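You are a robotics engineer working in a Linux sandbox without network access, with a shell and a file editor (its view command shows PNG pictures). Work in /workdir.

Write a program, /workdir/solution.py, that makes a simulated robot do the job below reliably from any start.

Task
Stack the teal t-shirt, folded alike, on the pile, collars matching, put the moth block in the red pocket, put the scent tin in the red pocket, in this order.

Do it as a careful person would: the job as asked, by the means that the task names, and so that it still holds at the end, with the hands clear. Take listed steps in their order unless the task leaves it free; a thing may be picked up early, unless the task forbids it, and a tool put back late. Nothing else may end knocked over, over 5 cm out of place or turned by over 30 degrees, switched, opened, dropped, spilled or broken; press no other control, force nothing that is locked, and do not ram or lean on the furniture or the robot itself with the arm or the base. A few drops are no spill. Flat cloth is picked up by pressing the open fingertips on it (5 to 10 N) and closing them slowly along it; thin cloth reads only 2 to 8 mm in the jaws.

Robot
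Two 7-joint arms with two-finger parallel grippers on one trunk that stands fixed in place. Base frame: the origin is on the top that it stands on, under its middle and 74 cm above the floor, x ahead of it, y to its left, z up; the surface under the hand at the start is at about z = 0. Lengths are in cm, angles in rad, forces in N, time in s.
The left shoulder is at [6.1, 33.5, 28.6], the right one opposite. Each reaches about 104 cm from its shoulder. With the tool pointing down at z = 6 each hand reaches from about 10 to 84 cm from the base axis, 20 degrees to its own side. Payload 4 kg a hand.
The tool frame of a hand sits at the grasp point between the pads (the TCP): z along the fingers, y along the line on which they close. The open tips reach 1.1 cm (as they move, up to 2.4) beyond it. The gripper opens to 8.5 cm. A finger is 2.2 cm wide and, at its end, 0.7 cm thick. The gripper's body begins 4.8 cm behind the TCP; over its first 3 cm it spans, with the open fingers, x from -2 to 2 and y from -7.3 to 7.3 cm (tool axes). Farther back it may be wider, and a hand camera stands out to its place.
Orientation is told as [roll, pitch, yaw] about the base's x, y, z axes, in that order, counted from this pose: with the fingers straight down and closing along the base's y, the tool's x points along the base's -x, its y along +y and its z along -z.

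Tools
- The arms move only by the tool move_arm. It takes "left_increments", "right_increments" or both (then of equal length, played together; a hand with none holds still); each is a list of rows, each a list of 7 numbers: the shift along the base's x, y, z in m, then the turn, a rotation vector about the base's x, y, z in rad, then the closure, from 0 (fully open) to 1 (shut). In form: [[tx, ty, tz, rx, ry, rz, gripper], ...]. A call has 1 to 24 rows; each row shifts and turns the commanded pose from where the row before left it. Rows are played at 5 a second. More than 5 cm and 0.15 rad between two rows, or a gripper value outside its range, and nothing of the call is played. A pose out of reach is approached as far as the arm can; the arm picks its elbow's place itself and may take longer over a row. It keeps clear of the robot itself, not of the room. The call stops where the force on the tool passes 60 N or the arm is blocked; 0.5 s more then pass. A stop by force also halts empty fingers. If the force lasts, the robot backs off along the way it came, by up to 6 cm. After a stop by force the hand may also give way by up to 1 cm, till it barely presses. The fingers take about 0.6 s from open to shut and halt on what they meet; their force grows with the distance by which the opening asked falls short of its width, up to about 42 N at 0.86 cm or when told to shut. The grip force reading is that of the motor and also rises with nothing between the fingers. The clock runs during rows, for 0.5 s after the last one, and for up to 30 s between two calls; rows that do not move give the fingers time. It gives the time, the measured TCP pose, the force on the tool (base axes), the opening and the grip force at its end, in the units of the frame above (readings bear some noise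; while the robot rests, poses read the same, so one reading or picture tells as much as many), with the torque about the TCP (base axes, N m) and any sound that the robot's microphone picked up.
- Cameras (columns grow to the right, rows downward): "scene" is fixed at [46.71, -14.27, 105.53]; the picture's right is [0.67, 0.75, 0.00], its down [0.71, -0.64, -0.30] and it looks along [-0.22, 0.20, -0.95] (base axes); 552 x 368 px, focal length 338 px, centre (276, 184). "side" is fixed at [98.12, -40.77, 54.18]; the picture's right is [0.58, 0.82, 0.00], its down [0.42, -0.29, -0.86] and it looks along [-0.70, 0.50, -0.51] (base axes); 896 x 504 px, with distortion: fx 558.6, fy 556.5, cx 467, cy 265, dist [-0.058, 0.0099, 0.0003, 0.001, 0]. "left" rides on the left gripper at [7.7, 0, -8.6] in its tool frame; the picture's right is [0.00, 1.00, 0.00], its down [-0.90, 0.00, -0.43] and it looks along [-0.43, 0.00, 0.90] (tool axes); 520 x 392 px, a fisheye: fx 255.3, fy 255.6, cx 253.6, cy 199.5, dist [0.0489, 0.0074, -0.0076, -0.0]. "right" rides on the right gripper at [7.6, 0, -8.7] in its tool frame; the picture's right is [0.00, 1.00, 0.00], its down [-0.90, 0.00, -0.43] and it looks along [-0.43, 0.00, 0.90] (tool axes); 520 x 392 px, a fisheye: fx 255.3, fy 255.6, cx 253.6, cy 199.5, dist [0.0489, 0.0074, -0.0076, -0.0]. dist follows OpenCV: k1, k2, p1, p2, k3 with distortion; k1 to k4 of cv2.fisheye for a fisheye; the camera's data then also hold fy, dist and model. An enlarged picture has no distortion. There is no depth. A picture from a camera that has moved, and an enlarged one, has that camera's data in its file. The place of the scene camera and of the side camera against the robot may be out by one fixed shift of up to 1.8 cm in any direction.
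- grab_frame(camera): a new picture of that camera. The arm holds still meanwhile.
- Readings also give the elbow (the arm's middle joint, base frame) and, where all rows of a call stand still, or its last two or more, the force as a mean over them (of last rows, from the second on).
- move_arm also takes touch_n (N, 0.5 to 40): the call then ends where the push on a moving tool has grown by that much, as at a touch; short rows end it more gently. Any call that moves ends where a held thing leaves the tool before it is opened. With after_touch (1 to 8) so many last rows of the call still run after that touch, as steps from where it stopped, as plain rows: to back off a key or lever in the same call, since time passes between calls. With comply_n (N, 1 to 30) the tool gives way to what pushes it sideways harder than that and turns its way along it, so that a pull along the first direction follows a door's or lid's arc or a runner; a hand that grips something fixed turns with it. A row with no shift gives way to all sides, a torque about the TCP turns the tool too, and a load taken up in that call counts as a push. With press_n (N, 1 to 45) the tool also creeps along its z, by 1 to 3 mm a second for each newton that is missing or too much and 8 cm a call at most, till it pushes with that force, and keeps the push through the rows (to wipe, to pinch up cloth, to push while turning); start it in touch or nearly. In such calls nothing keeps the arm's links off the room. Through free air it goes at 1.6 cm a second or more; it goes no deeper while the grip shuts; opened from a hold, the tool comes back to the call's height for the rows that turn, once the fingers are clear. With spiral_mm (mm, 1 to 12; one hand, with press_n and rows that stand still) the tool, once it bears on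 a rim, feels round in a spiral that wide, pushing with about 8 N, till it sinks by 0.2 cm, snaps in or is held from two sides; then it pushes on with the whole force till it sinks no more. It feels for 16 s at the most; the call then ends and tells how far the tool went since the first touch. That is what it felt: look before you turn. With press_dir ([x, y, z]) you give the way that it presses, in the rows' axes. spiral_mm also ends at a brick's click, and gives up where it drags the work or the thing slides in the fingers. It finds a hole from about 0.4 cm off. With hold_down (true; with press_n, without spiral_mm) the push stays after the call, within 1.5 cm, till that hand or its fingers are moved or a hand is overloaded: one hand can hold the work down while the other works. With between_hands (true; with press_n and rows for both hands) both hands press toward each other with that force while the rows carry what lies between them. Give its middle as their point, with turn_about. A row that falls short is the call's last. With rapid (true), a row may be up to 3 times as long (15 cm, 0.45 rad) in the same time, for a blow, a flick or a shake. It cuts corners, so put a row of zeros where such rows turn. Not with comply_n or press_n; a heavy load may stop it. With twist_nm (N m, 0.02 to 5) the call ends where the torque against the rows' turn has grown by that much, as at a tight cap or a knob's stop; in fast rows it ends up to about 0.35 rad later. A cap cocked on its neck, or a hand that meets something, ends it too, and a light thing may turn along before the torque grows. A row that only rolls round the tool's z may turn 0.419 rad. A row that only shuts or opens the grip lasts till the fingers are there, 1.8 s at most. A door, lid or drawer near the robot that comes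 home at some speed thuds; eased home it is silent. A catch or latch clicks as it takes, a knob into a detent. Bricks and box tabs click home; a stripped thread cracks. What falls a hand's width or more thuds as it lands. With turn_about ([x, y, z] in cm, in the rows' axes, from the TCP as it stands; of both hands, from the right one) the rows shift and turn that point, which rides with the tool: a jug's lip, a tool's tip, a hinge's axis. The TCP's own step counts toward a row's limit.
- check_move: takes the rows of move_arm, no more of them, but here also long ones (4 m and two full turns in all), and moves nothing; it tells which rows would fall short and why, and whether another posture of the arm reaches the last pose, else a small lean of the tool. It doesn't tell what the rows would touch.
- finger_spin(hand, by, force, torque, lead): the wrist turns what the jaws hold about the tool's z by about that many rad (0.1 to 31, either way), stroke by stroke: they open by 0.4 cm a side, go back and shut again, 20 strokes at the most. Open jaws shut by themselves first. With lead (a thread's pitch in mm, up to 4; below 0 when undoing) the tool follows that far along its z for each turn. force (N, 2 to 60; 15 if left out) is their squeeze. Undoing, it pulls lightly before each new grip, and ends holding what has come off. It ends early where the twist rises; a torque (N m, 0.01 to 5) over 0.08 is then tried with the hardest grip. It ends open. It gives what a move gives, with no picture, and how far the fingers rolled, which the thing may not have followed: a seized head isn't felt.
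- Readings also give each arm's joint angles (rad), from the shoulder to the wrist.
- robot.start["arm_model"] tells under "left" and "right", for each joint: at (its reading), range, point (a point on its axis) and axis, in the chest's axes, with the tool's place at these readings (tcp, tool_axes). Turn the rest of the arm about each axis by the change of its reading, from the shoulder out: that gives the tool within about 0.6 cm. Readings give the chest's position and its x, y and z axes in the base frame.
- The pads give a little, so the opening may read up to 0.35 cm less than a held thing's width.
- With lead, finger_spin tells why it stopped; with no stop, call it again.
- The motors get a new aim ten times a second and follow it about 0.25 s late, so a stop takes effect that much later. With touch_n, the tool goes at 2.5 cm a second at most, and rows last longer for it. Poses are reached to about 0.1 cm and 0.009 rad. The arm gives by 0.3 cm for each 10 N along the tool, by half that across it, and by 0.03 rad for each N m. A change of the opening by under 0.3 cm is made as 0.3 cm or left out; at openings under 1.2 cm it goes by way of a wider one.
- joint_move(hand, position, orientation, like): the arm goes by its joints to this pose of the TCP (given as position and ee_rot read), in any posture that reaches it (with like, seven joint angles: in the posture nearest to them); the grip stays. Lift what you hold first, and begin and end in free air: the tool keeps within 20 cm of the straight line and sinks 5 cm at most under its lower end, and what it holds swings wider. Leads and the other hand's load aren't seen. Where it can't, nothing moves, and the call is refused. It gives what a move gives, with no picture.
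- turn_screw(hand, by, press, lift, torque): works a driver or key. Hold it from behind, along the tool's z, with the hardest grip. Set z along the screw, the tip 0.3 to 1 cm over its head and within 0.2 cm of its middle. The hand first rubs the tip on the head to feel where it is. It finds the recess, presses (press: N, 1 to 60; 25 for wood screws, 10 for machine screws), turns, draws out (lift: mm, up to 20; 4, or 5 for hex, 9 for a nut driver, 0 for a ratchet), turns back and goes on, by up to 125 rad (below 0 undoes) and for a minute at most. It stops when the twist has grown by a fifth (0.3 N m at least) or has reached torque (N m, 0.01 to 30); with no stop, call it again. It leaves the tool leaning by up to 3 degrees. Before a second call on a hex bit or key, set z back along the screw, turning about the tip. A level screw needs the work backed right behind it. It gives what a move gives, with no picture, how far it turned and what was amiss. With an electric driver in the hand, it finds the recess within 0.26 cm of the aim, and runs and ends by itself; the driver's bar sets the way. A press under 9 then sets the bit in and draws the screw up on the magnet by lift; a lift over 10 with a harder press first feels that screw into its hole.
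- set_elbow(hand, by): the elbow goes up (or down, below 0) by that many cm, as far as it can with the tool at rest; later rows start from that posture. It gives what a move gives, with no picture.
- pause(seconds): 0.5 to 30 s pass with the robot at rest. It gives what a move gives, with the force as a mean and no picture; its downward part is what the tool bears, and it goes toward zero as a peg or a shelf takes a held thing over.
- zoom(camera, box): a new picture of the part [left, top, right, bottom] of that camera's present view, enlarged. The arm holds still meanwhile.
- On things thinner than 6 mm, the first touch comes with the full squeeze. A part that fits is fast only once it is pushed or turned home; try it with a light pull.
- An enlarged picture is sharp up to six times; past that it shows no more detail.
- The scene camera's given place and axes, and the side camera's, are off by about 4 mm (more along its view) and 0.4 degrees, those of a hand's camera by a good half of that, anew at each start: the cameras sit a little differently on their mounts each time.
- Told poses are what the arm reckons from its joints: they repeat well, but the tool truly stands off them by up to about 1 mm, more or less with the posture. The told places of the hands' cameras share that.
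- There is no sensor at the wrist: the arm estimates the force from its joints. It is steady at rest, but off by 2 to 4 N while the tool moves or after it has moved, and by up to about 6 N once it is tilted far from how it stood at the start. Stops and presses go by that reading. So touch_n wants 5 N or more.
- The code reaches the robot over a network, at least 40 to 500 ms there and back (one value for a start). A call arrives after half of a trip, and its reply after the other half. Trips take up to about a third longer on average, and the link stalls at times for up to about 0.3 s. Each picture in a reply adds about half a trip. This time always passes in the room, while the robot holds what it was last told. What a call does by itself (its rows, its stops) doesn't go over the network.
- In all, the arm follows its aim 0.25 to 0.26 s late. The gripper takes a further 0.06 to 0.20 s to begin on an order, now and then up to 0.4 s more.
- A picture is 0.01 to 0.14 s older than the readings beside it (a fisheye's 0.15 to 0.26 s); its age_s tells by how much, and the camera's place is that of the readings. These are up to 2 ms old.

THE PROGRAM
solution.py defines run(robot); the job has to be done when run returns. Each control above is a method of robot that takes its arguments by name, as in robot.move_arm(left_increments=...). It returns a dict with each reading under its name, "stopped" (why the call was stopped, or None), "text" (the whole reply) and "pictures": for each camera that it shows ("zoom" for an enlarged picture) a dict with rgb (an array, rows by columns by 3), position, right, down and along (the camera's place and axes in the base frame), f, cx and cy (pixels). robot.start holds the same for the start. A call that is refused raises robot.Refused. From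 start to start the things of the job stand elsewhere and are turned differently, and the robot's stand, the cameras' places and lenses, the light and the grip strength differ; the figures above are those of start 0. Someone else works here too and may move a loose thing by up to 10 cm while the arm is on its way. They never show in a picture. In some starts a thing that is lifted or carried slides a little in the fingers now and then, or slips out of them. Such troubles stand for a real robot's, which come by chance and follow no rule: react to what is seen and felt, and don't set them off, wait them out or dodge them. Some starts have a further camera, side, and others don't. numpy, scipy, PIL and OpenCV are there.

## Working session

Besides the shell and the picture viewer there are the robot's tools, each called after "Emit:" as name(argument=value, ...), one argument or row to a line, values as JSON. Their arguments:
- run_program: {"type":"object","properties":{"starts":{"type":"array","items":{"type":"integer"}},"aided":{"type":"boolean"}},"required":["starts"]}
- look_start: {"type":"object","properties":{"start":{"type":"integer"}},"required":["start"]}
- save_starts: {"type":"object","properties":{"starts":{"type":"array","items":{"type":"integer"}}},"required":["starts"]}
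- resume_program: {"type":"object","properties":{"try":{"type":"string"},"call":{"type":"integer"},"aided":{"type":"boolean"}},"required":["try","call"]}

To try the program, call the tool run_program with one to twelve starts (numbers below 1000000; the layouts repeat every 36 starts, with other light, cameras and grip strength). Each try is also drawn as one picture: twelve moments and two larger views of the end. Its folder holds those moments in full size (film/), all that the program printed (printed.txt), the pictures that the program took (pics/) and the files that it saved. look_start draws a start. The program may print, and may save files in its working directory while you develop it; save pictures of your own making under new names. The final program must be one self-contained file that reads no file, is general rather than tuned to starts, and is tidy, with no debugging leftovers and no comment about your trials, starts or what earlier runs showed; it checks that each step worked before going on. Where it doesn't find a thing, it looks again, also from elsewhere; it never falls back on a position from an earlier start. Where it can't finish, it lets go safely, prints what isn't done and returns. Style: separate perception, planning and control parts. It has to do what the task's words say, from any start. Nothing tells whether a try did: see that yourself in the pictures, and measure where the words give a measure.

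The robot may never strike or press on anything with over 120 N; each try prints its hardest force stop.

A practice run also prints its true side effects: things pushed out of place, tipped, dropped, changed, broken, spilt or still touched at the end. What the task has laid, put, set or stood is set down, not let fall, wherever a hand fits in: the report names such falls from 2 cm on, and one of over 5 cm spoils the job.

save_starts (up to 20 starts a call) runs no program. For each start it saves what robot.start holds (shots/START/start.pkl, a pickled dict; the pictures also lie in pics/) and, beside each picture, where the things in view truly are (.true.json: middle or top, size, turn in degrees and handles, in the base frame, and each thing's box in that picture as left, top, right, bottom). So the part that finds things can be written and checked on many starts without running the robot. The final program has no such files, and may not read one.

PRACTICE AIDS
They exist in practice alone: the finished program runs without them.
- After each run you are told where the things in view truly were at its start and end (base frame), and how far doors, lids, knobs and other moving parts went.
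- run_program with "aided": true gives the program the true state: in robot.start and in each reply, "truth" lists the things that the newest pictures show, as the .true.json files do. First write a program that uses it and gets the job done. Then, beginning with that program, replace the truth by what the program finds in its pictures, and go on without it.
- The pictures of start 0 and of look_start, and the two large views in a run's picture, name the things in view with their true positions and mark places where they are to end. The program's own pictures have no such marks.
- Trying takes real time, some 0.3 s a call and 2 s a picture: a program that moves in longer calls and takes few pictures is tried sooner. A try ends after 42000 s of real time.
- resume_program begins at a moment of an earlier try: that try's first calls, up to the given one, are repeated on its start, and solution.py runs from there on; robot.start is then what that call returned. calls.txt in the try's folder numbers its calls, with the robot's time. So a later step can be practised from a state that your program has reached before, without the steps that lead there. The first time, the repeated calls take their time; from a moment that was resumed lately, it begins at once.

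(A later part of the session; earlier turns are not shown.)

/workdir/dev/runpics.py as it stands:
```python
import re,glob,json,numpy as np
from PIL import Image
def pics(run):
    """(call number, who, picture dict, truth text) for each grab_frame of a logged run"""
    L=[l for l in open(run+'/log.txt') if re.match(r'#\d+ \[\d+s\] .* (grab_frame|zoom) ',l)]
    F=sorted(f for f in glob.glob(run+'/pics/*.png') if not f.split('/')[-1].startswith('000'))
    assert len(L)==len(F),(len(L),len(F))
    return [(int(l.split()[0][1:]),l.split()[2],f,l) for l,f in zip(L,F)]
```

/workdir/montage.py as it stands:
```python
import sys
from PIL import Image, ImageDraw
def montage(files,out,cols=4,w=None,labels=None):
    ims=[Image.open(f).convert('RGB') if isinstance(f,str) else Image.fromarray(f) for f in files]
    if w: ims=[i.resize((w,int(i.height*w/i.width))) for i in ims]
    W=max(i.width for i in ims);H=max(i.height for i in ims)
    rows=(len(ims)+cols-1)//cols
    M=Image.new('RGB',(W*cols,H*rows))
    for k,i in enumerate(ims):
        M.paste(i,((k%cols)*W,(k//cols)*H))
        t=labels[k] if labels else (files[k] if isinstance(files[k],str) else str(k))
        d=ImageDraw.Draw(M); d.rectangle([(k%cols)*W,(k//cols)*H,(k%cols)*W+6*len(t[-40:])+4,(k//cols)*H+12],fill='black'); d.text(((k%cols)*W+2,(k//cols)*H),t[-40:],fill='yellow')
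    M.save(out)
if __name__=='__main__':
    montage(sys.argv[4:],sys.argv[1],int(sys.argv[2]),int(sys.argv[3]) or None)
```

```bash
cd /workdir; python3 montage.py tmp/m1.png 5 380 runs/006_start{0,1,2,3,4,5,6,9,14,19}/stacked_zoom.png; python3 montage.py tmp/m2.png 5 380 runs/006_start{0,1,2,3,4,5,6,9,14,19}/stacked_low_zoom.png; cat > dev/rep.py <<'E'
import sys,re,glob,ast,numpy as np
for d in sorted(glob.glob(f'/workdir/runs/{sys.argv[1]}_start*'),key=lambda d:int(d.split('start')[-1])):
    L=open(d+'/log.txt').read().split('\n'); out=d.split('_')[-1]; T=None; zs=''
    for l in L:
        if "'teal t-shirt': {" in l:
            try: T=ast.literal_eval(l[l.index("{'teal"):])['teal t-shirt']
            except Exception: pass
        if l.startswith('SHIRT') and T:
            w=re.search(r'width=np.float64\(([\d.]+)',l); zs+=f" {float(w[1]):.1f}/{T['top_z']}" if w else ' -'
        if l.startswith('MISFITS'):
            m=re.search(r'origin=array\(\[ *([-\d.]+) *, *([-\d.]+) *\]\), yaw=np.float64\(([-\d.e]+)',l); o=np.array([float(m[1]),float(m[2])]); y=float(m[3]); R=np.array([[np.cos(y),np.sin(y)],[-np.sin(y),np.cos(y)]])
            loc=lambda p:((np.array(p)[...,:2]-o)@R.T).round(1).tolist()
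            out+=f"{zs}\n    {l.split()[1]} top {T['top_z']} {l[l.rindex('(array')+7:].replace('np.float64','')} hem {loc(T['own_corners'][:2])} neck {loc(T['neck'])}"; zs=''
    print(out+zs, 'real', re.findall(r'\[(\d+)s\]',' '.join(L))[-1])
E
python3 dev/rep.py 006
```

```text
start0 - - 31.6/2.9 24.9/3.6 17.8/4.3
    stacked top 9.8 [-0.7,  0.3,  1.7,  0.1]), 380, (29.96)) hem [[-8.1, -7.6], [-8.0, 3.7]] neck [-9.2, 0.8]
    after top 9.7 [-0.8,  0.5,  1.6,  0.3]), 382, (27.84)) hem [[-8.3, -7.6], [-8.1, 3.7]] neck [-9.4, 0.8] real 3742
start1 - - 31.8/3.3 24.4/3.3 18.2/3.7
    stacked top 9.0 [-0.6,  0. ,  1.6, -1. ]), 356, (35.8)) hem [[-7.7, -3.8], [-7.5, 3.1]] neck [-9.3, -0.8]
    after top 10.2 [ 3.2, -5.6,  3.1, -1.8]), 326, (36.2)) hem [[-8.7, -4.1], [-8.6, 3.4]] neck [-11.6, -2.2] real 3609
start2 - - 31.5/2.7 24.5/2.9 17.5/4.4
    stacked top 9.0 [-1.7,  1.8,  0.5, -0.8]), 368, (25.16)) hem [[-6.6, -7.4], [-5.7, 1.0]] neck [-9.7, 0.4]
    after top 10.7 [ 3.8, -8.8,  1.8,  1. ]), 236, (6.92)) hem [[-9.4, -8.5], [-10.9, 1.0]] neck [-14.1, 0.4] real 3524
start3 - - 32.1/2.7 26.1/3.2 18.5/3.4
    stacked top 8.4 [-1.3,  1. ,  1.3,  1.2]), 397, (36.08)) hem [[-7.6, -7.7], [-7.0, 9.1]] neck [-8.8, 1.6] real 3620
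start4 - - 31.9/3.2 25.4/3.2 17.9/3.5
    stacked top 8.4 [-0.4,  0.3,  1.3,  0.6]), 383, (23.76)) hem [[-7.0, -2.8], [-6.4, 0.4]] neck [-10.2, 1.7]
    after top 7.9 [0.2, 0.3, 1.3, 0.7]), 393, (21.2)) hem [[-7.1, -2.9], [-6.6, 0.4]] neck [-10.6, 1.7] real 4042
start5 - - 31.6/3.4 25.3/3.4 18.7/3.6
    stacked top 8.4 [-0.9,  1. ,  3.7, -0.2]), 425, (37.68)) hem [[-6.3, -12.3], [-6.7, 3.4]] neck [-9.3, 0.7] real 3324
start6 - - - 31.5/3.2 24.5/4.0 19.1/3.7
    stacked top 9.2 [-0.5,  1. ,  1.1,  0.9]), 418, (44.12)) hem [[-6.2, -5.6], [-5.2, 5.5]] neck [-10.1, 0.4] real 4177
start7 - - 31.5/3.4 24.3/3.4 16.6/3.7 - - - - 30.6/3.4 real 5242
start8 - - - - - - - - 31.2/2.9 real 4674
start9 - - 31.6/3.6 24.6/3.6 17.3/3.9
    stacked top 8.9 [-0.5,  0.9,  1.6, -0.1]), 388, (39.48)) hem [[-7.1, -10.2], [-6.7, 2.0]] neck [-10.1, 0.1] real 3449
start14 - - 31.4/2.5 24.8/3.8 17.3/4.8
    stacked top 9.1 [-2. ,  1.5,  0.8, -0.5]), 361, (29.56)) hem [[-7.3, -10.4], [-6.2, 1.8]] neck [-8.7, 1.2] real 3159
start19 - - 31.9/2.9 26.0/3.5 18.3/3.8
    stacked top 8.4 [-1.5,  1.1,  1. ,  0.5]), 407, (37.84)) hem [[-7.0, -6.8], [-6.8, 4.0]] neck [-9.2, 0.9] real 3175
```

View /workdir/tmp/m1.png

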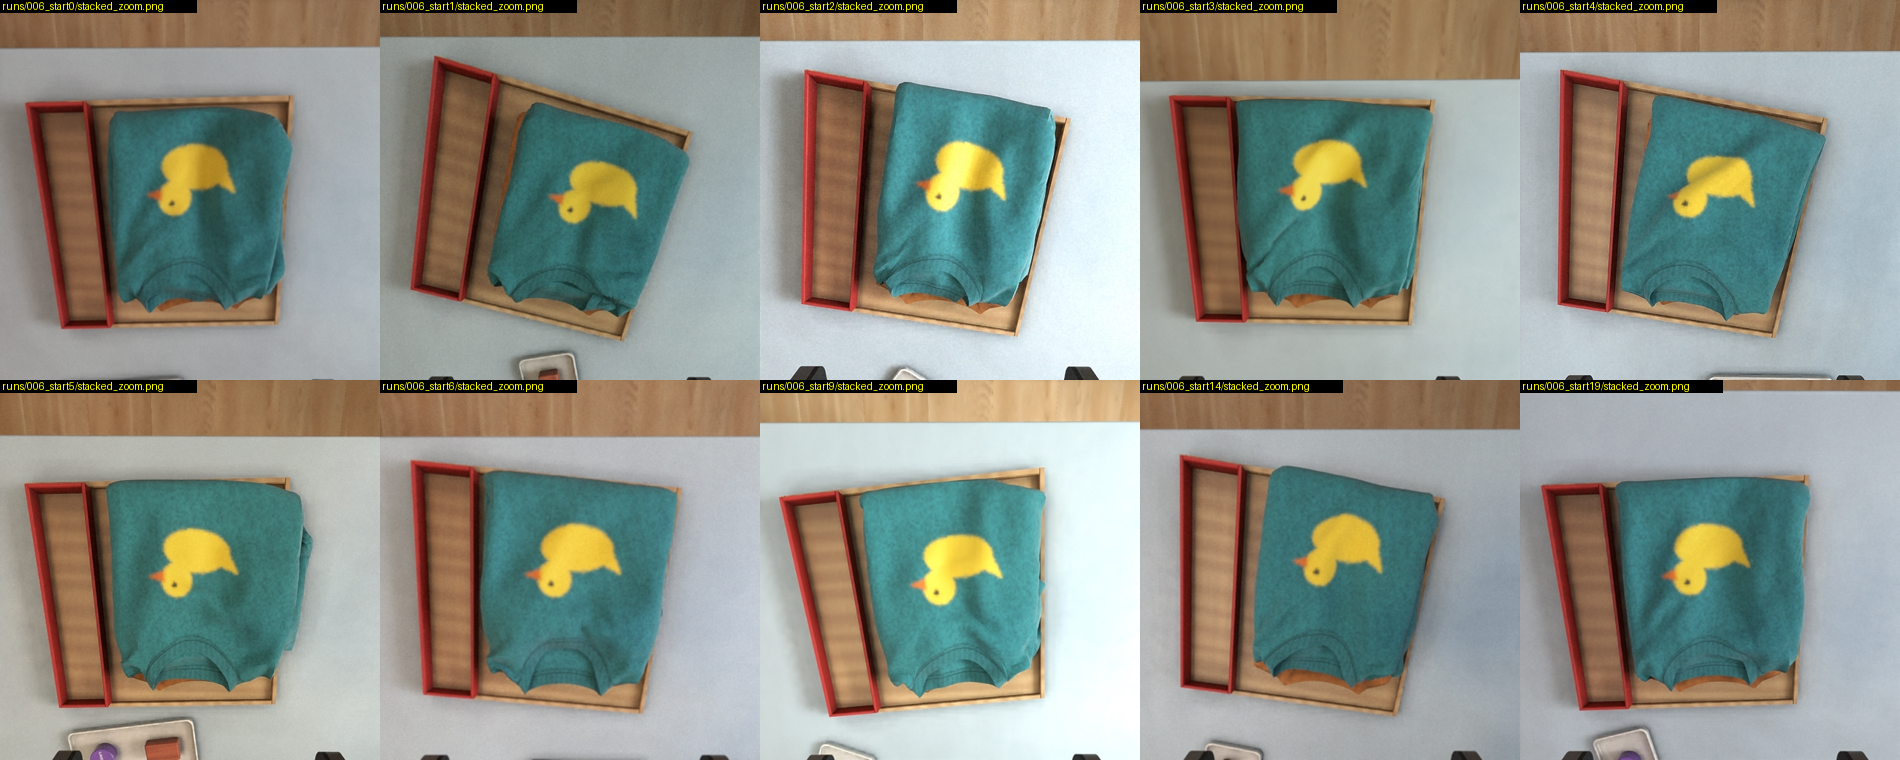

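View /workdir/tmp/m2.png

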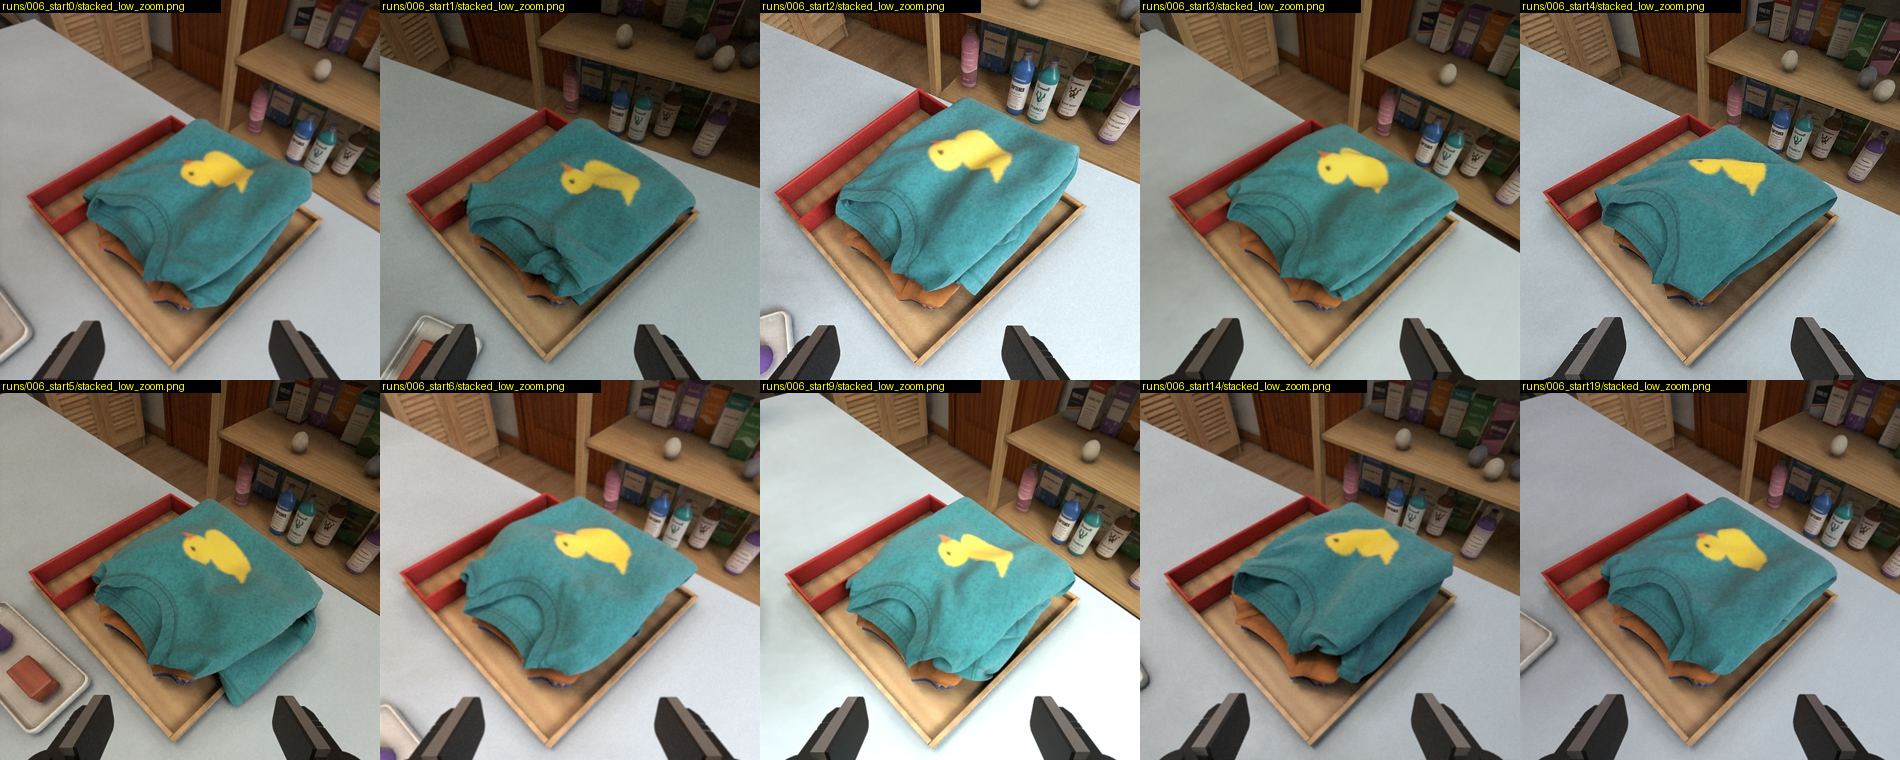

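```bash
cd /workdir; python3 montage.py tmp/m1.png 6 320 runs/006_start{0,1,2,3,4,5,6,7,9,14,19}/strip_zoom.png runs/006_start4/after_zoom.png; python3 - <<'E'
import sys; sys.path[:0]=['/workdir','/workdir/dev']
import runpics,montage
fs=[];lb=[]
for s in (0,1,2,3,4,5,6,9,14,19):
    P=[(n,who,f) for n,who,f,line in runpics.pics(f'/workdir/runs/006_start{s}') if who.startswith('look<stack') and 'right' in f]
    fs.append(P[-1][2]); lb.append(str(s))
montage.montage(fs,'/workdir/tmp/m2.png',5,380,lb)
E
for s in 0 1 2 3 4 5 6 7 9 14 19; do echo -n "$s "; grep -E "pinch<take_cloth<stack" runs/006_start$s/log.txt | grep -v " w [2-9]" | sed -E 's/ q \[[^]]*\]//g; s/ \[[0-9]+s\]//; s/.*sim//; s/F \[[^]]*\]//g' | tr '\n' ' ' | cut -c1-250; echo; done
```

```text
0  2.4   | l [60.6 33.1 2.8] w 0.3 g 40.4  | r [64.8 20.1 3.0] w 0.22 g 35.0  

1  2.4   | l [58.0 22.5 2.8] w 0.26 g 28.2  | r [62.1 8.7 2.9] w 0.0 g 14.1   2.4   | r [61.7 8.9 2.9] w 0.29 g 25.8  

2  2.4   | l [54.0 28.9 2.8] w 0.24 g 29.1  | r [58.5 16.6 2.8] w 0.44 g 4.6  

3  2.4   | l [60.5 17.9 2.9] w 0.32 g 17.5  | r [64.1 3.6 2.9] w 0.25 g 20.7  

4  2.5   | l [60.7 16.5 2.9] w 0.32 g 27.6  | r [63.9 3.1 2.9] w 0.19 g 21.8  

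5  2.9   | l [60.1 17.3 2.8] w 0.27 g 27.2  | r [63.4 3.0 3.0] w 0.24 g 27.0  

6  3.0   | l [55.3 23.1 2.8] w 0.27 g 19.9  | r [61.1 9.0 2.9] w 0.2 g 18.1  

7  2.5   | l [63.9 16.6 2.8] w 0.19 g 22.8  | r [65.6 3.5 2.7] w 0.19 g 23.1  

9  2.7   | l [51.2 26.3 2.9] w 0.22 g 35.7  | r [57.1 13.4 2.9] w 0.0 g 17.4   2.5   | r [56.8 13.4 2.9] w 0.22 g 35.2  

14  2.4   | l [52.1 21.3 2.8] w 0.25 g 29.8  | r [55.9 8.3 2.9] w 0.19 g 19.7  

19  2.4   | l [62.1 32.8 2.9] w 0.31 g 21.7  | r [66.1 18.9 2.9] w 0.2 g 19.2  
```

View /workdir/tmp/m1.png

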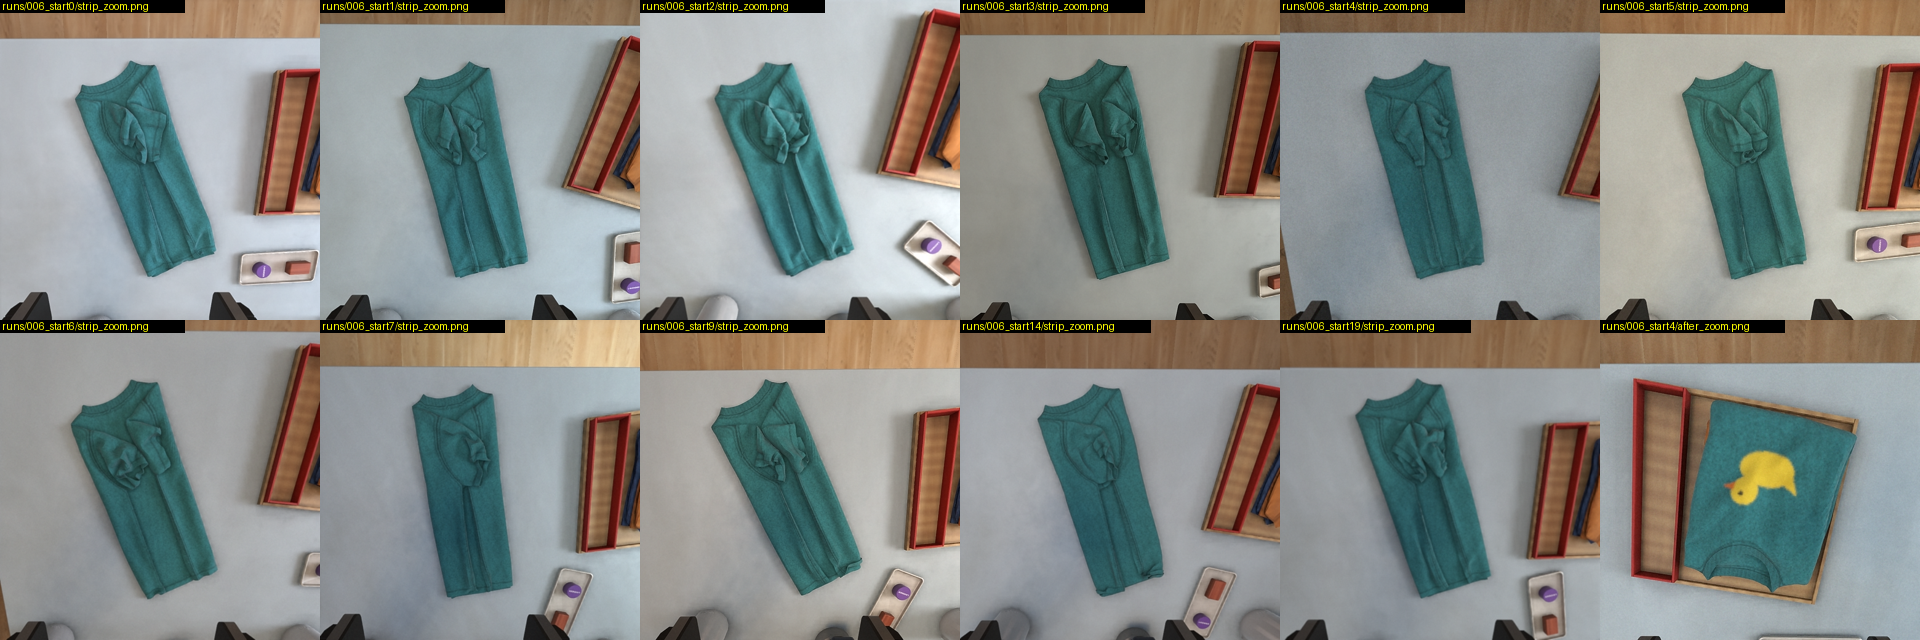

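View /workdir/tmp/m2.png

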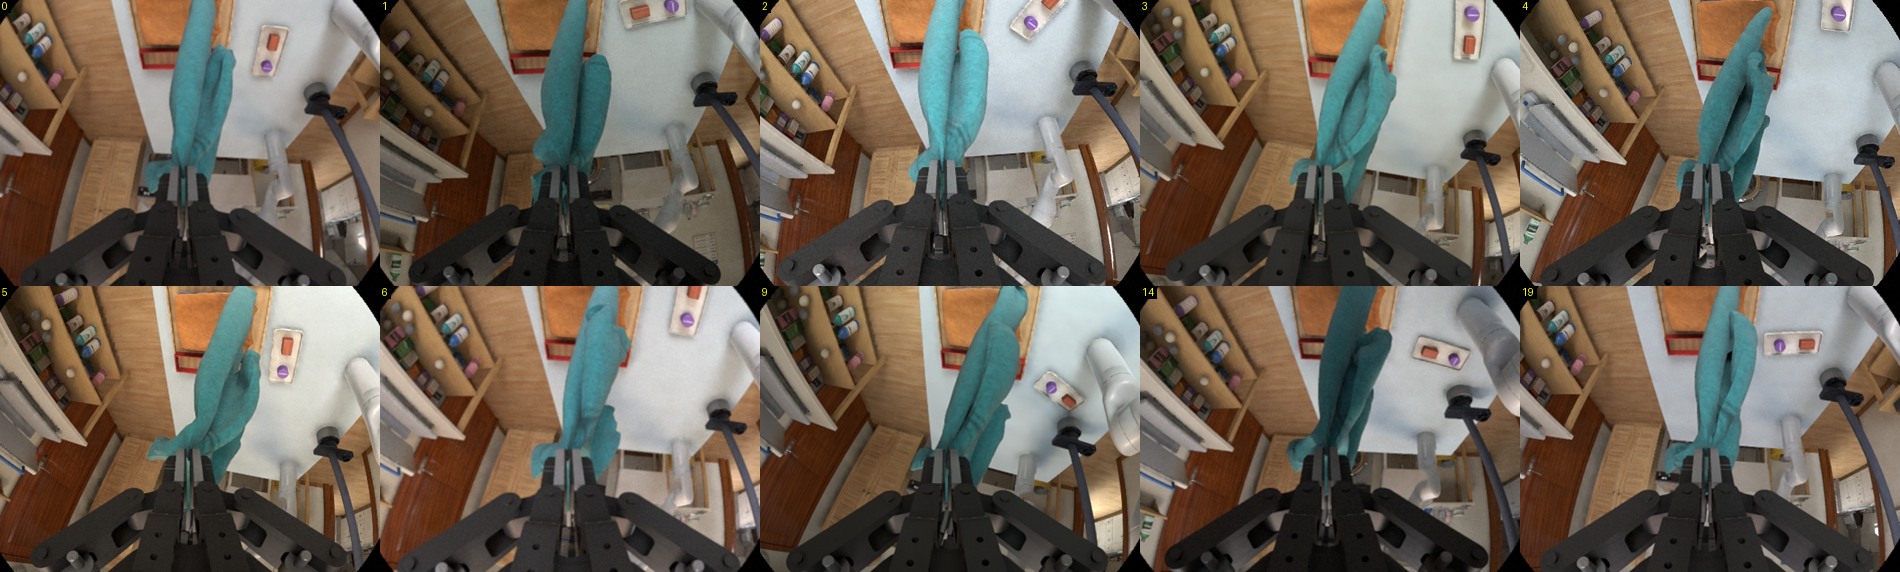

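```bash
cd /workdir; cat > dev/hems.py <<'E'
import sys,re,glob,ast,numpy as np
def fr(l):
    m=re.search(r'origin=array\(\[ *([-\d.]+) *, *([-\d.]+) *\]\), yaw=np.float64\(([-\d.e]+)',l); y=float(m[3]); o=np.array([float(m[1]),float(m[2])])
    R=np.array([[np.cos(y),np.sin(y)],[-np.sin(y),np.cos(y)]]); return lambda p:np.c_[(np.array(p)[:,:2]-o)@R.T,np.array(p)[:,2]].round(1)
def tr(l): return ast.literal_eval(l[l.index("{'teal"):])['teal t-shirt']
f=lambda a:' '.join('(%.1f %.1f %.1f)'%tuple(p) for p in a)
for d in sorted(glob.glob(f'/workdir/runs/{sys.argv[1]}_start*'),key=lambda d:int(d.split('start')[-1])):
    L=open(d+'/log.txt').read().split('\n'); M=[l for l in L if l.startswith('MISFITS')]
    if not M: continue
    pile=fr(M[0]); last=lambda h:[i for i,l in enumerate(L) if l=='HOOK '+h][-1]
    nxt=lambda i:tr(next(l for l in L[i:] if "'teal t-shirt': {" in l))
    i=last('strip'); sl=[l for l in L[:i] if l.startswith('SHIRT')][-1]; T=nxt(i); c=fr(sl)(T['own_corners'])
    print(d.split('start')[-1].rjust(2),'strip',c[:,1].tolist(),'neck',fr(sl)([T['neck']])[0,1],'| hang',f(pile(nxt(last('hanging'))['own_corners'][:2])),'| turn',f(pile(nxt(last('turning'))['own_corners'][:2])),'| edges',sl[sl.index('[['):][:110] if len(sys.argv)>2 else '')
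E
python3 dev/hems.py 006 e; grep -E "carry<stack" runs/006_start5/log.txt | sed -E 's/F \[[^]]*\]//g' | cut -c1-220; python3 montage.py tmp/m1.png 4 480 runs/006_start{5,9,14,3}/hanging_side.png runs/006_start{5,9,14,3}/turning_side.png
```

```text
 0 strip [-4.5, 3.4, 1.9, -7.0] neck 0.1 | hang (-9.5 -6.9 7.5) (-6.7 2.4 7.2) | turn (-8.1 -7.3 5.6) (-7.1 3.7 5.8) | edges [[9.1, 9.1, 8.8, 8.5, 8.3, 8.3, 8.0], [-8.7, -9.2, -8.8, -8.6, -8.4, -8.6, -8.8]]
 1 strip [-3.9, 4.1, 3.7, -3.2] neck -0.4 | hang (-9.2 -3.4 8.1) (-7.0 0.5 8.3) | turn (-7.6 -4.0 6.9) (-7.0 3.9 6.9) | edges [[9.2, 9.2, 9.0, 8.8, 8.8, 9.0, 9.0], [-9.3, -9.2, -9.0, -8.9, -8.6, -8.5, -8.4]]
 2 strip [-4.2, 2.7, 2.1, -5.0] neck 1.0 | hang (-9.1 -5.4 7.9) (-5.2 0.4 6.9) | turn (-6.7 -7.4 6.7) (-5.6 1.1 5.5) | edges [[8.6, 8.9, 8.8, 8.5, 8.3, 8.4, 8.2], [-8.8, -8.8, -8.7, -8.5, -8.4, -8.4, -8.0]]
 3 strip [-4.0, 3.0, 5.1, -5.4] neck 1.3 | hang (-9.7 -6.7 7.9) (-9.2 4.2 7.3) | turn (-7.2 -8.3 6.5) (-6.8 9.3 4.6) | edges [[9.2, 9.2, 9.3, 9.3, 9.2, 9.1, 9.1], [-9.2, -9.2, -9.3, -9.4, -9.4, -9.5, -9.3]]
 4 strip [-3.3, 2.2, 4.6, -4.5] neck 1.0 | hang (-6.1 -2.4 8.4) (-6.2 -0.2 8.7) | turn (-6.7 -2.9 6.3) (-6.2 0.5 6.1) | edges [[8.5, 9.0, 9.0, 8.9, 8.8, 8.9, 8.7], [-8.5, -8.9, -8.9, -8.8, -8.6, -8.5, -8.3]]
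 5 strip [-4.9, 4.6, 0.3, -3.0] neck -0.1 | hang (-10.3 -8.3 7.5) (-7.2 2.1 7.9) | turn (-6.4 -12.4 0.3) (-6.5 3.7 6.7) | edges [[9.7, 9.4, 9.2, 9.1, 8.7, 8.7, 8.5], [-9.3, -9.6, -9.2, -9.0, -9.0, -9.3, -9.5]]
 6 strip [-4.3, 4.5, -0.7, -6.6] neck -0.7 | hang (-8.2 -7.8 6.5) (-4.5 3.6 7.7) | turn (-5.8 -5.8 5.6) (-5.5 5.4 5.7) | edges [[9.2, 9.6, 9.6, 9.3, 9.0, 9.0, 8.7], [-9.3, -9.5, -9.5, -9.6, -9.5, -9.7, -9.9]]
 9 strip [-3.2, 1.9, 1.6, -5.6] neck -0.2 | hang (-8.6 -10.7 8.4) (-7.6 1.0 7.4) | turn (-7.0 -9.9 4.6) (-6.6 2.1 6.6) | edges [[8.3, 8.6, 8.6, 8.7, 8.4, 8.2, 8.2], [-8.2, -8.6, -8.7, -8.7, -8.7, -8.8, -8.6]]
14 strip [-3.7, 2.7, -2.5, -0.2] neck 1.1 | hang (-9.2 -9.1 7.0) (-5.7 1.7 6.2) | turn (-7.3 -9.5 4.3) (-5.7 1.8 6.5) | edges [[8.5, 8.7, 8.7, 8.5, 8.3, 8.5, 8.5], [-8.1, -8.8, -8.7, -8.5, -8.6, -8.7, -8.4]]
19 strip [-4.2, 2.2, 3.7, -5.0] neck 0.9 | hang (-8.5 -4.4 7.5) (-8.2 3.9 8.5) | turn (-7.2 -7.5 7.0) (-6.7 3.7 6.1) | edges [[9.0, 9.2, 9.2, 9.1, 9.1, 9.3, 9.2], [-9.1, -9.2, -9.2, -9.1, -8.7, -8.6, -8.5]]
#85 [2509s] carry<stack move_arm real 69 sim 1.7   | l [57.9 17.4 8.0] w 0.27 g 26.3  q [0.1 0.7 -0.2 1.6 -0.1 0.6 -2.3] | r [61.5 1.8 7.8] w 0.24 g 26.3  q [0.5 1.0 0.2 1.1 -0.4 1.0 -2.0]
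#86 [2605s] carry<stack move_arm real 96 sim 3.3   | l [40.3 14.2 50.0] w 0.27 g 26.6  q [-0.5 0.0 -0.6 1.4 -0.6 1.6 -1.9] | r [44.3 -2.9 50.1] w 0.24 g 27.0  q [0.2 0.3 -0.1 1.0 -0.6 1.7 -1.8]
#87 [2706s] carry<stack move_arm real 101 sim 3.8   | l [47.5 -30.5 49.6] w 0.27 g 27.0  q [0.7 0.7 -0.6 0.6 0.1 1.2 -2.6] | r [47.3 -48.1 50.0] w 0.24 g 26.9  q [-0.6 0.3 0.3 1.0 -0.7 1.9 -0.9]
#90 [2828s] carry<stack move_arm real 112 sim 3.4   | l [64.4 -30.1 29.3] w 0.27 g 26.6  q [0.5 1.1 -0.7 0.5 0.1 0.9 -2.3] | r [65.0 -48.1 29.4] w 0.24 g 26.4  q [-0.5 1.0 0.2 0.4 -0.7 2.0 -1.1]
#92 [3006s] carry<stack move_arm real 172 sim 3.9   | l [44.6 -31.6 8.5] w 0.24 g 26.6  q [0.9 1.2 -0.4 0.6 0.4 1.2 -2.1] | r [44.9 -47.6 8.8] w 0.21 g 26.7  q [-0.3 0.5 0.2 2.0 -0.4 0.7 -0.1]
```

View /workdir/tmp/m1.png

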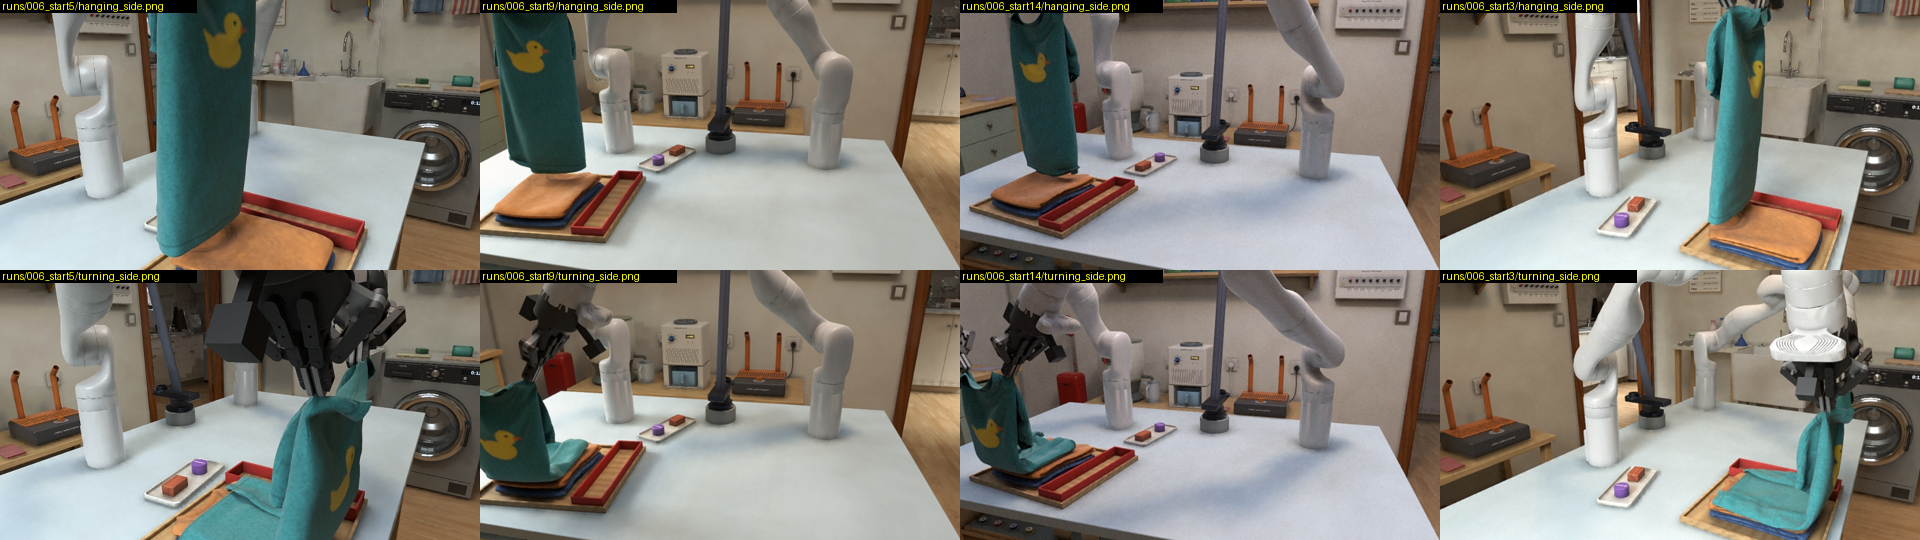

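```bash
cd /workdir; awk '/HOOK stacked/{f=1} f' runs/006_start3/log.txt | sed -E "s/'teal t-shirt': \{[^}]*\},? ?//; s/ q \[[^]]*\]//g; s/ \[[0-9]+s\]//; s/real [0-9]+//" | cut -c1-200 | sed -n '8,34p'; grep -o "'moth block': {[^}]*}" runs/006_start0/log.txt | uniq -c | head; grep -n "moth block" runs/006_start0/log.txt | sed -E "s/'teal t-shirt': \{[^}]*\},? ?//" | awk '{k=$0; sub(/.*moth block/,"",k); if(k!=p) print substr($0,1,200); p=k}' | head -4; python3 - <<'E'
import cv2,numpy as np,glob
rows=[]
for s in (6,7,8):
    ims=[]
    for k in range(1,11):
        im=cv2.imread(f'/workdir/runs/006_start{s}/shirt{k}.png')
        if im is None or (s==7 and k<5): continue
        im=cv2.resize(im[40:400,340:720],(210,200)); cv2.putText(im,f'{s}/{k}',(3,18),0,.6,(0,0,255),2); ims.append(im)
    ims+=[np.zeros_like(ims[0])]*(9-len(ims)); rows.append(np.hstack(ims[:9]))
cv2.imwrite('/workdir/tmp/m1.png',np.vstack(rows))
E
for s in 6 7 8; do grep -E "^SHIRT|carry<|HOOK" runs/006_start$s/log.txt | sed -E 's/^#[0-9]+ \[[0-9]+s\] //; s/ move_arm.*//; s/ Frame.*| None.*//' | uniq -c | awk '{printf "%s%s%s ", $2,$3,($1>1?"x"$1:"")}'; echo; done
```

```text
#104 swing<_low_look<_hook joint_move  sim 7.6   | r [41.8 -50.6 15.5] w 8.53 g 0.0 F [0.1 -1.3 1.1]
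#105 look<_zoom<_low_look grab_frame  {'camera': 'right'} {'moth block': {'centre': [21.4, -38.2, 1.5], 'yaw': 15.0}, 'scent tin': {'centre': [23.7, -46.9, 1.6], 'yaw': 15.0}}
#106 _zoom<_low_look<_hook zoom  {'camera': 'right', 'box': [105, 0, 405, 271]} {'moth block': {'centre': [21.4, -38.2, 1.5], 'yaw': 15.0}, 'scent tin': {'centre': [23.7, -46.9, 1.6], 'yaw': 15.0}}
#107 swing<look_down<in_pocket joint_move  sim 8.2   | r [50.2 -22.8 28.3] w 8.53 g 0.0 F [-1.8 -1.8 -0.4]
#108 look<look_down<in_pocket grab_frame  {'camera': 'right'} {'moth block': {'centre': [21.4, -38.2, 1.5], 'yaw': 15.0}, 'scent tin': {'centre': [23.7, -46.9, 1.6], 'yaw': 15.0}}
#109 swing<pick<stow joint_move  sim 3.0   | r [24.8 -37.0 12.3] w 8.53 g 0.0 F [-1.6 0.3 0.2]
#110 look<pick<stow grab_frame  {'camera': 'right'} {'moth block': {'centre': [21.4, -38.2, 1.5], 'yaw': 15.0}, 'scent tin': {'centre': [23.7, -46.9, 1.6], 'yaw': 15.0}}
#111 pick<stow<_run_code move_arm  sim 1.2   | r [23.0 -37.5 6.8] w 7.06 g 0.0 F [-1.0 -0.4 -0.1]
#112 pick<stow<_run_code move_arm  sim 2.0   | r [21.9 -37.8 3.3] w 7.06 g 0.0 F [-1.6 -0.9 0.0]
#113 pick<stow<_run_code move_arm  sim 1.2   | r [21.9 -37.8 3.3] w 5.0 g 17.6 F [-2.1 -0.7 0.1]
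#114 stow<_run_code<_run_module_as_main move_arm  sim 4.7   | r [58.4 -21.8 8.0] w 5.0 g 17.7 F [-0.8 -1.8 -0.5]
#115 stow<_run_code<_run_module_as_main move_arm  sim 2.4   | r [58.4 -21.6 3.5] w 5.0 g 17.7 F [-1.2 -0.5 0.4]
#116 stow<_run_code<_run_module_as_main move_arm  sim 1.9   | r [58.5 -19.7 9.6] w 6.52 g 0.2 F [-0.7 -0.4 0.1]
#117 rise<look_down<in_pocket move_arm  sim 0.8   | r [58.5 -19.8 14.2] w 6.52 g 0.1 F [-1.5 -1.5 0.0]
#118 look_down<in_pocket<stow move_arm  sim 1.2   | r [58.5 -19.7 15.2] w 8.53 g 0.1 F [-1.1 -0.8 -0.3]
#119 swing<look_down<in_pocket joint_move  sim 3.5   | r [50.2 -22.4 28.3] w 8.53 g 0.1 F [-1.0 -0.9 0.1]
#120 look<look_down<in_pocket grab_frame  {'camera': 'right'} {'moth block': {'centre': [58.4, -22.2, 1.7], 'yaw': 88.0}, 'scent tin': {'centre': [23.7, -46.9, 1.6], 'yaw': 15.0}}
#121 swing<pick<stow joint_move  sim 3.1   | r [24.7 -37.2 12.3] w 8.53 g 0.0 F [0.4 -1.8 -0.1]
#122 look<pick<stow grab_frame  {'camera': 'right'} {'moth block': {'centre': [58.4, -22.2, 1.7], 'yaw': 88.0}, 'scent tin': {'centre': [23.7, -46.9, 1.6], 'yaw': 15.0}}
#123 rise<look_down<locate move_arm  sim 0.9   | r [24.7 -37.2 14.3] w 8.53 g 0.0 F [-1.4 -0.7 0.3]
#124 swing<look_down<locate joint_move  sim 2.6   | r [20.1 -38.0 38.4] w 8.53 g 0.1 F [-0.8 -0.6 0.0]
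#125 look<look_down<locate grab_frame  {'camera': 'right'} {'moth block': {'centre': [58.4, -22.2, 1.7], 'yaw': 88.0}, 'scent tin': {'centre': [23.7, -46.9, 1.6], 'yaw': 15.0}}
#126 swing<look_down<locate joint_move  sim 2.9   | r [25.8 -28.0 38.3] w 8.53 g 0.1 F [-0.5 -1.1 0.2]
#127 look<look_down<locate grab_frame  {'camera': 'right'} {'moth block': {'centre': [58.4, -22.2, 1.7], 'yaw': 88.0}, 'scent tin': {'centre': [23.7, -46.9, 1.6], 'yaw': 15.0}}
#128 swing<look_down<locate joint_move  sim 2.8   | r [44.6 -35.0 38.4] w 8.53 g 0.0 F [-0.3 0.5 -0.8]
#129 look<look_down<locate grab_frame  {'camera': 'right'} {'moth block': {'centre': [58.4, -22.2, 1.7], 'yaw': 88.0}, 'scent tin': {'centre': [23.7, -46.9, 1.6], 'yaw': 15.0}}
#130 swing<look_down<locate joint_move  sim 3.5   | r [22.7 -52.0 38.4] w 8.53 g 0.0 F [-1.0 -0.7 -0.6]
     10 'moth block': {'centre': [25.6, -16.8, 1.5], 'yaw': -180.0}
     30 'moth block': {'centre': [25.1, -17.6, 1.5], 'yaw': -176.0}
      4 'moth block': {'centre': [54.8, -8.5, 1.7], 'yaw': -89.0}
4:#3 [55s] look<look_down<survey grab_frame real 3 {'camera': 'right'} {'moth block': {'centre': [25.6, -16.8, 1.5], 'yaw': -180.0}, 'scent tin': {'centre': [25.6, -7.8, 1.6], 'yaw': -180.0}}
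49:#43 [1604s] look<look_down<see_shirt grab_frame real 2 {'camera': 'left'} {'moth block': {'centre': [25.1, -17.6, 1.5], 'yaw': -176.0}, 'scent tin': {'centre': [24.5, -8.6, 1.6], 'yaw': -176.0}}
165:#148 [3676s] look<look_down<in_pocket grab_frame real 2 {'camera': 'right'} {'moth block': {'centre': [54.8, -8.5, 1.7], 'yaw': -89.0}, 'scent tin': {'centre': [24.5, -8.6, 1.6], 'yaw': -176.0}}
179:#162 [3742s] look<look_down<in_pocket grab_frame real 2 {'camera': 'right'} {'moth block': {'centre': [54.8, -8.5, 1.7], 'yaw': -89.0}, 'scent tin': {'centre': [45.8, -8.5, 1.8], 'yaw': -139.0}}
SHIRT1 carry<shake_out HOOKhoisted carry<trail_out<put_shirt_downx2 SHIRT2 carry<shake_out carry<stretch<shake_outx5 HOOKhoisted carry<shake_out SHIRT3 carry<lay_flat HOOKhem carry<lay_flat SHIRT4 carry<fold_side SHIRT5 carry<fold_side SHIRT6 HOOKstrip carry<stackx3 HOOKhanging carry<stack HOOKturning carry<stack HOOKlaid HOOKstacked 
SHIRT1 carry<shake_out HOOKhoisted carry<shake_out SHIRT2 carry<lay_flat HOOKhem carry<lay_flat SHIRT3 carry<fold_side SHIRT4 carry<fold_side SHIRT5 HOOKstrip carry<stackx3 HOOKhanging carry<stack HOOKturning carry<stack carry<trail_out<put_shirt_downx2 SHIRT6 carry<shake_out carry<stretch<shake_outx6 HOOKhoisted carry<shake_out SHIRT7 carry<shake_out carry<stretch<shake_outx5 HOOKhoisted carry<shake_out SHIRT8 carry<shake_out carry<stretch<shake_outx7 HOOKhoisted carry<shake_out SHIRT9 carry<lay_flat HOOKhem carry<lay_flat SHIRT10 carry<turn_over 
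SHIRT1 carry<shake_out HOOKhoisted carry<shake_out SHIRT2 carry<lay_flat HOOKhem carry<trail_out<put_shirt_downx2 SHIRT3 carry<shake_out HOOKhoisted carry<shake_out SHIRT4 SHIRT5 carry<lay_flat HOOKhem carry<lay_flat SHIRT6 carry<shake_out carry<stretch<shake_outx7 HOOKhoisted carry<shake_out SHIRT7 carry<shake_out carry<stretch<shake_outx7 HOOKhoisted carry<shake_out SHIRT8 carry<lay_flat HOOKhem carry<lay_flat SHIRT9 carry<turn_over [ WARN:0@0.072] global loadsave.cpp:275 findDecoder imread_('/workdir/runs/006_start6/shirt7.png'): can't open/read file: check file path/integrity
[ WARN:0@0.072] global loadsave.cpp:275 findDecoder imread_('/workdir/runs/006_start6/shirt8.png'): can't open/read file: check file path/integrity
[ WARN:0@0.072] global loadsave.cpp:275 findDecoder imread_('/workdir/runs/006_start6/shirt9.png'): can't open/read file: check file path/integrity
[ WARN:0@0.072] global loadsave.cpp:275 findDecoder imread_('/workdir/runs/006_start6/shirt10.png'): can't open/read file: check file path/integrity
[ WARN:0@0.258] global loadsave.cpp:275 findDecoder imread_('/workdir/runs/006_start8/shirt10.png'): can't open/read file: check file path/integrity
```

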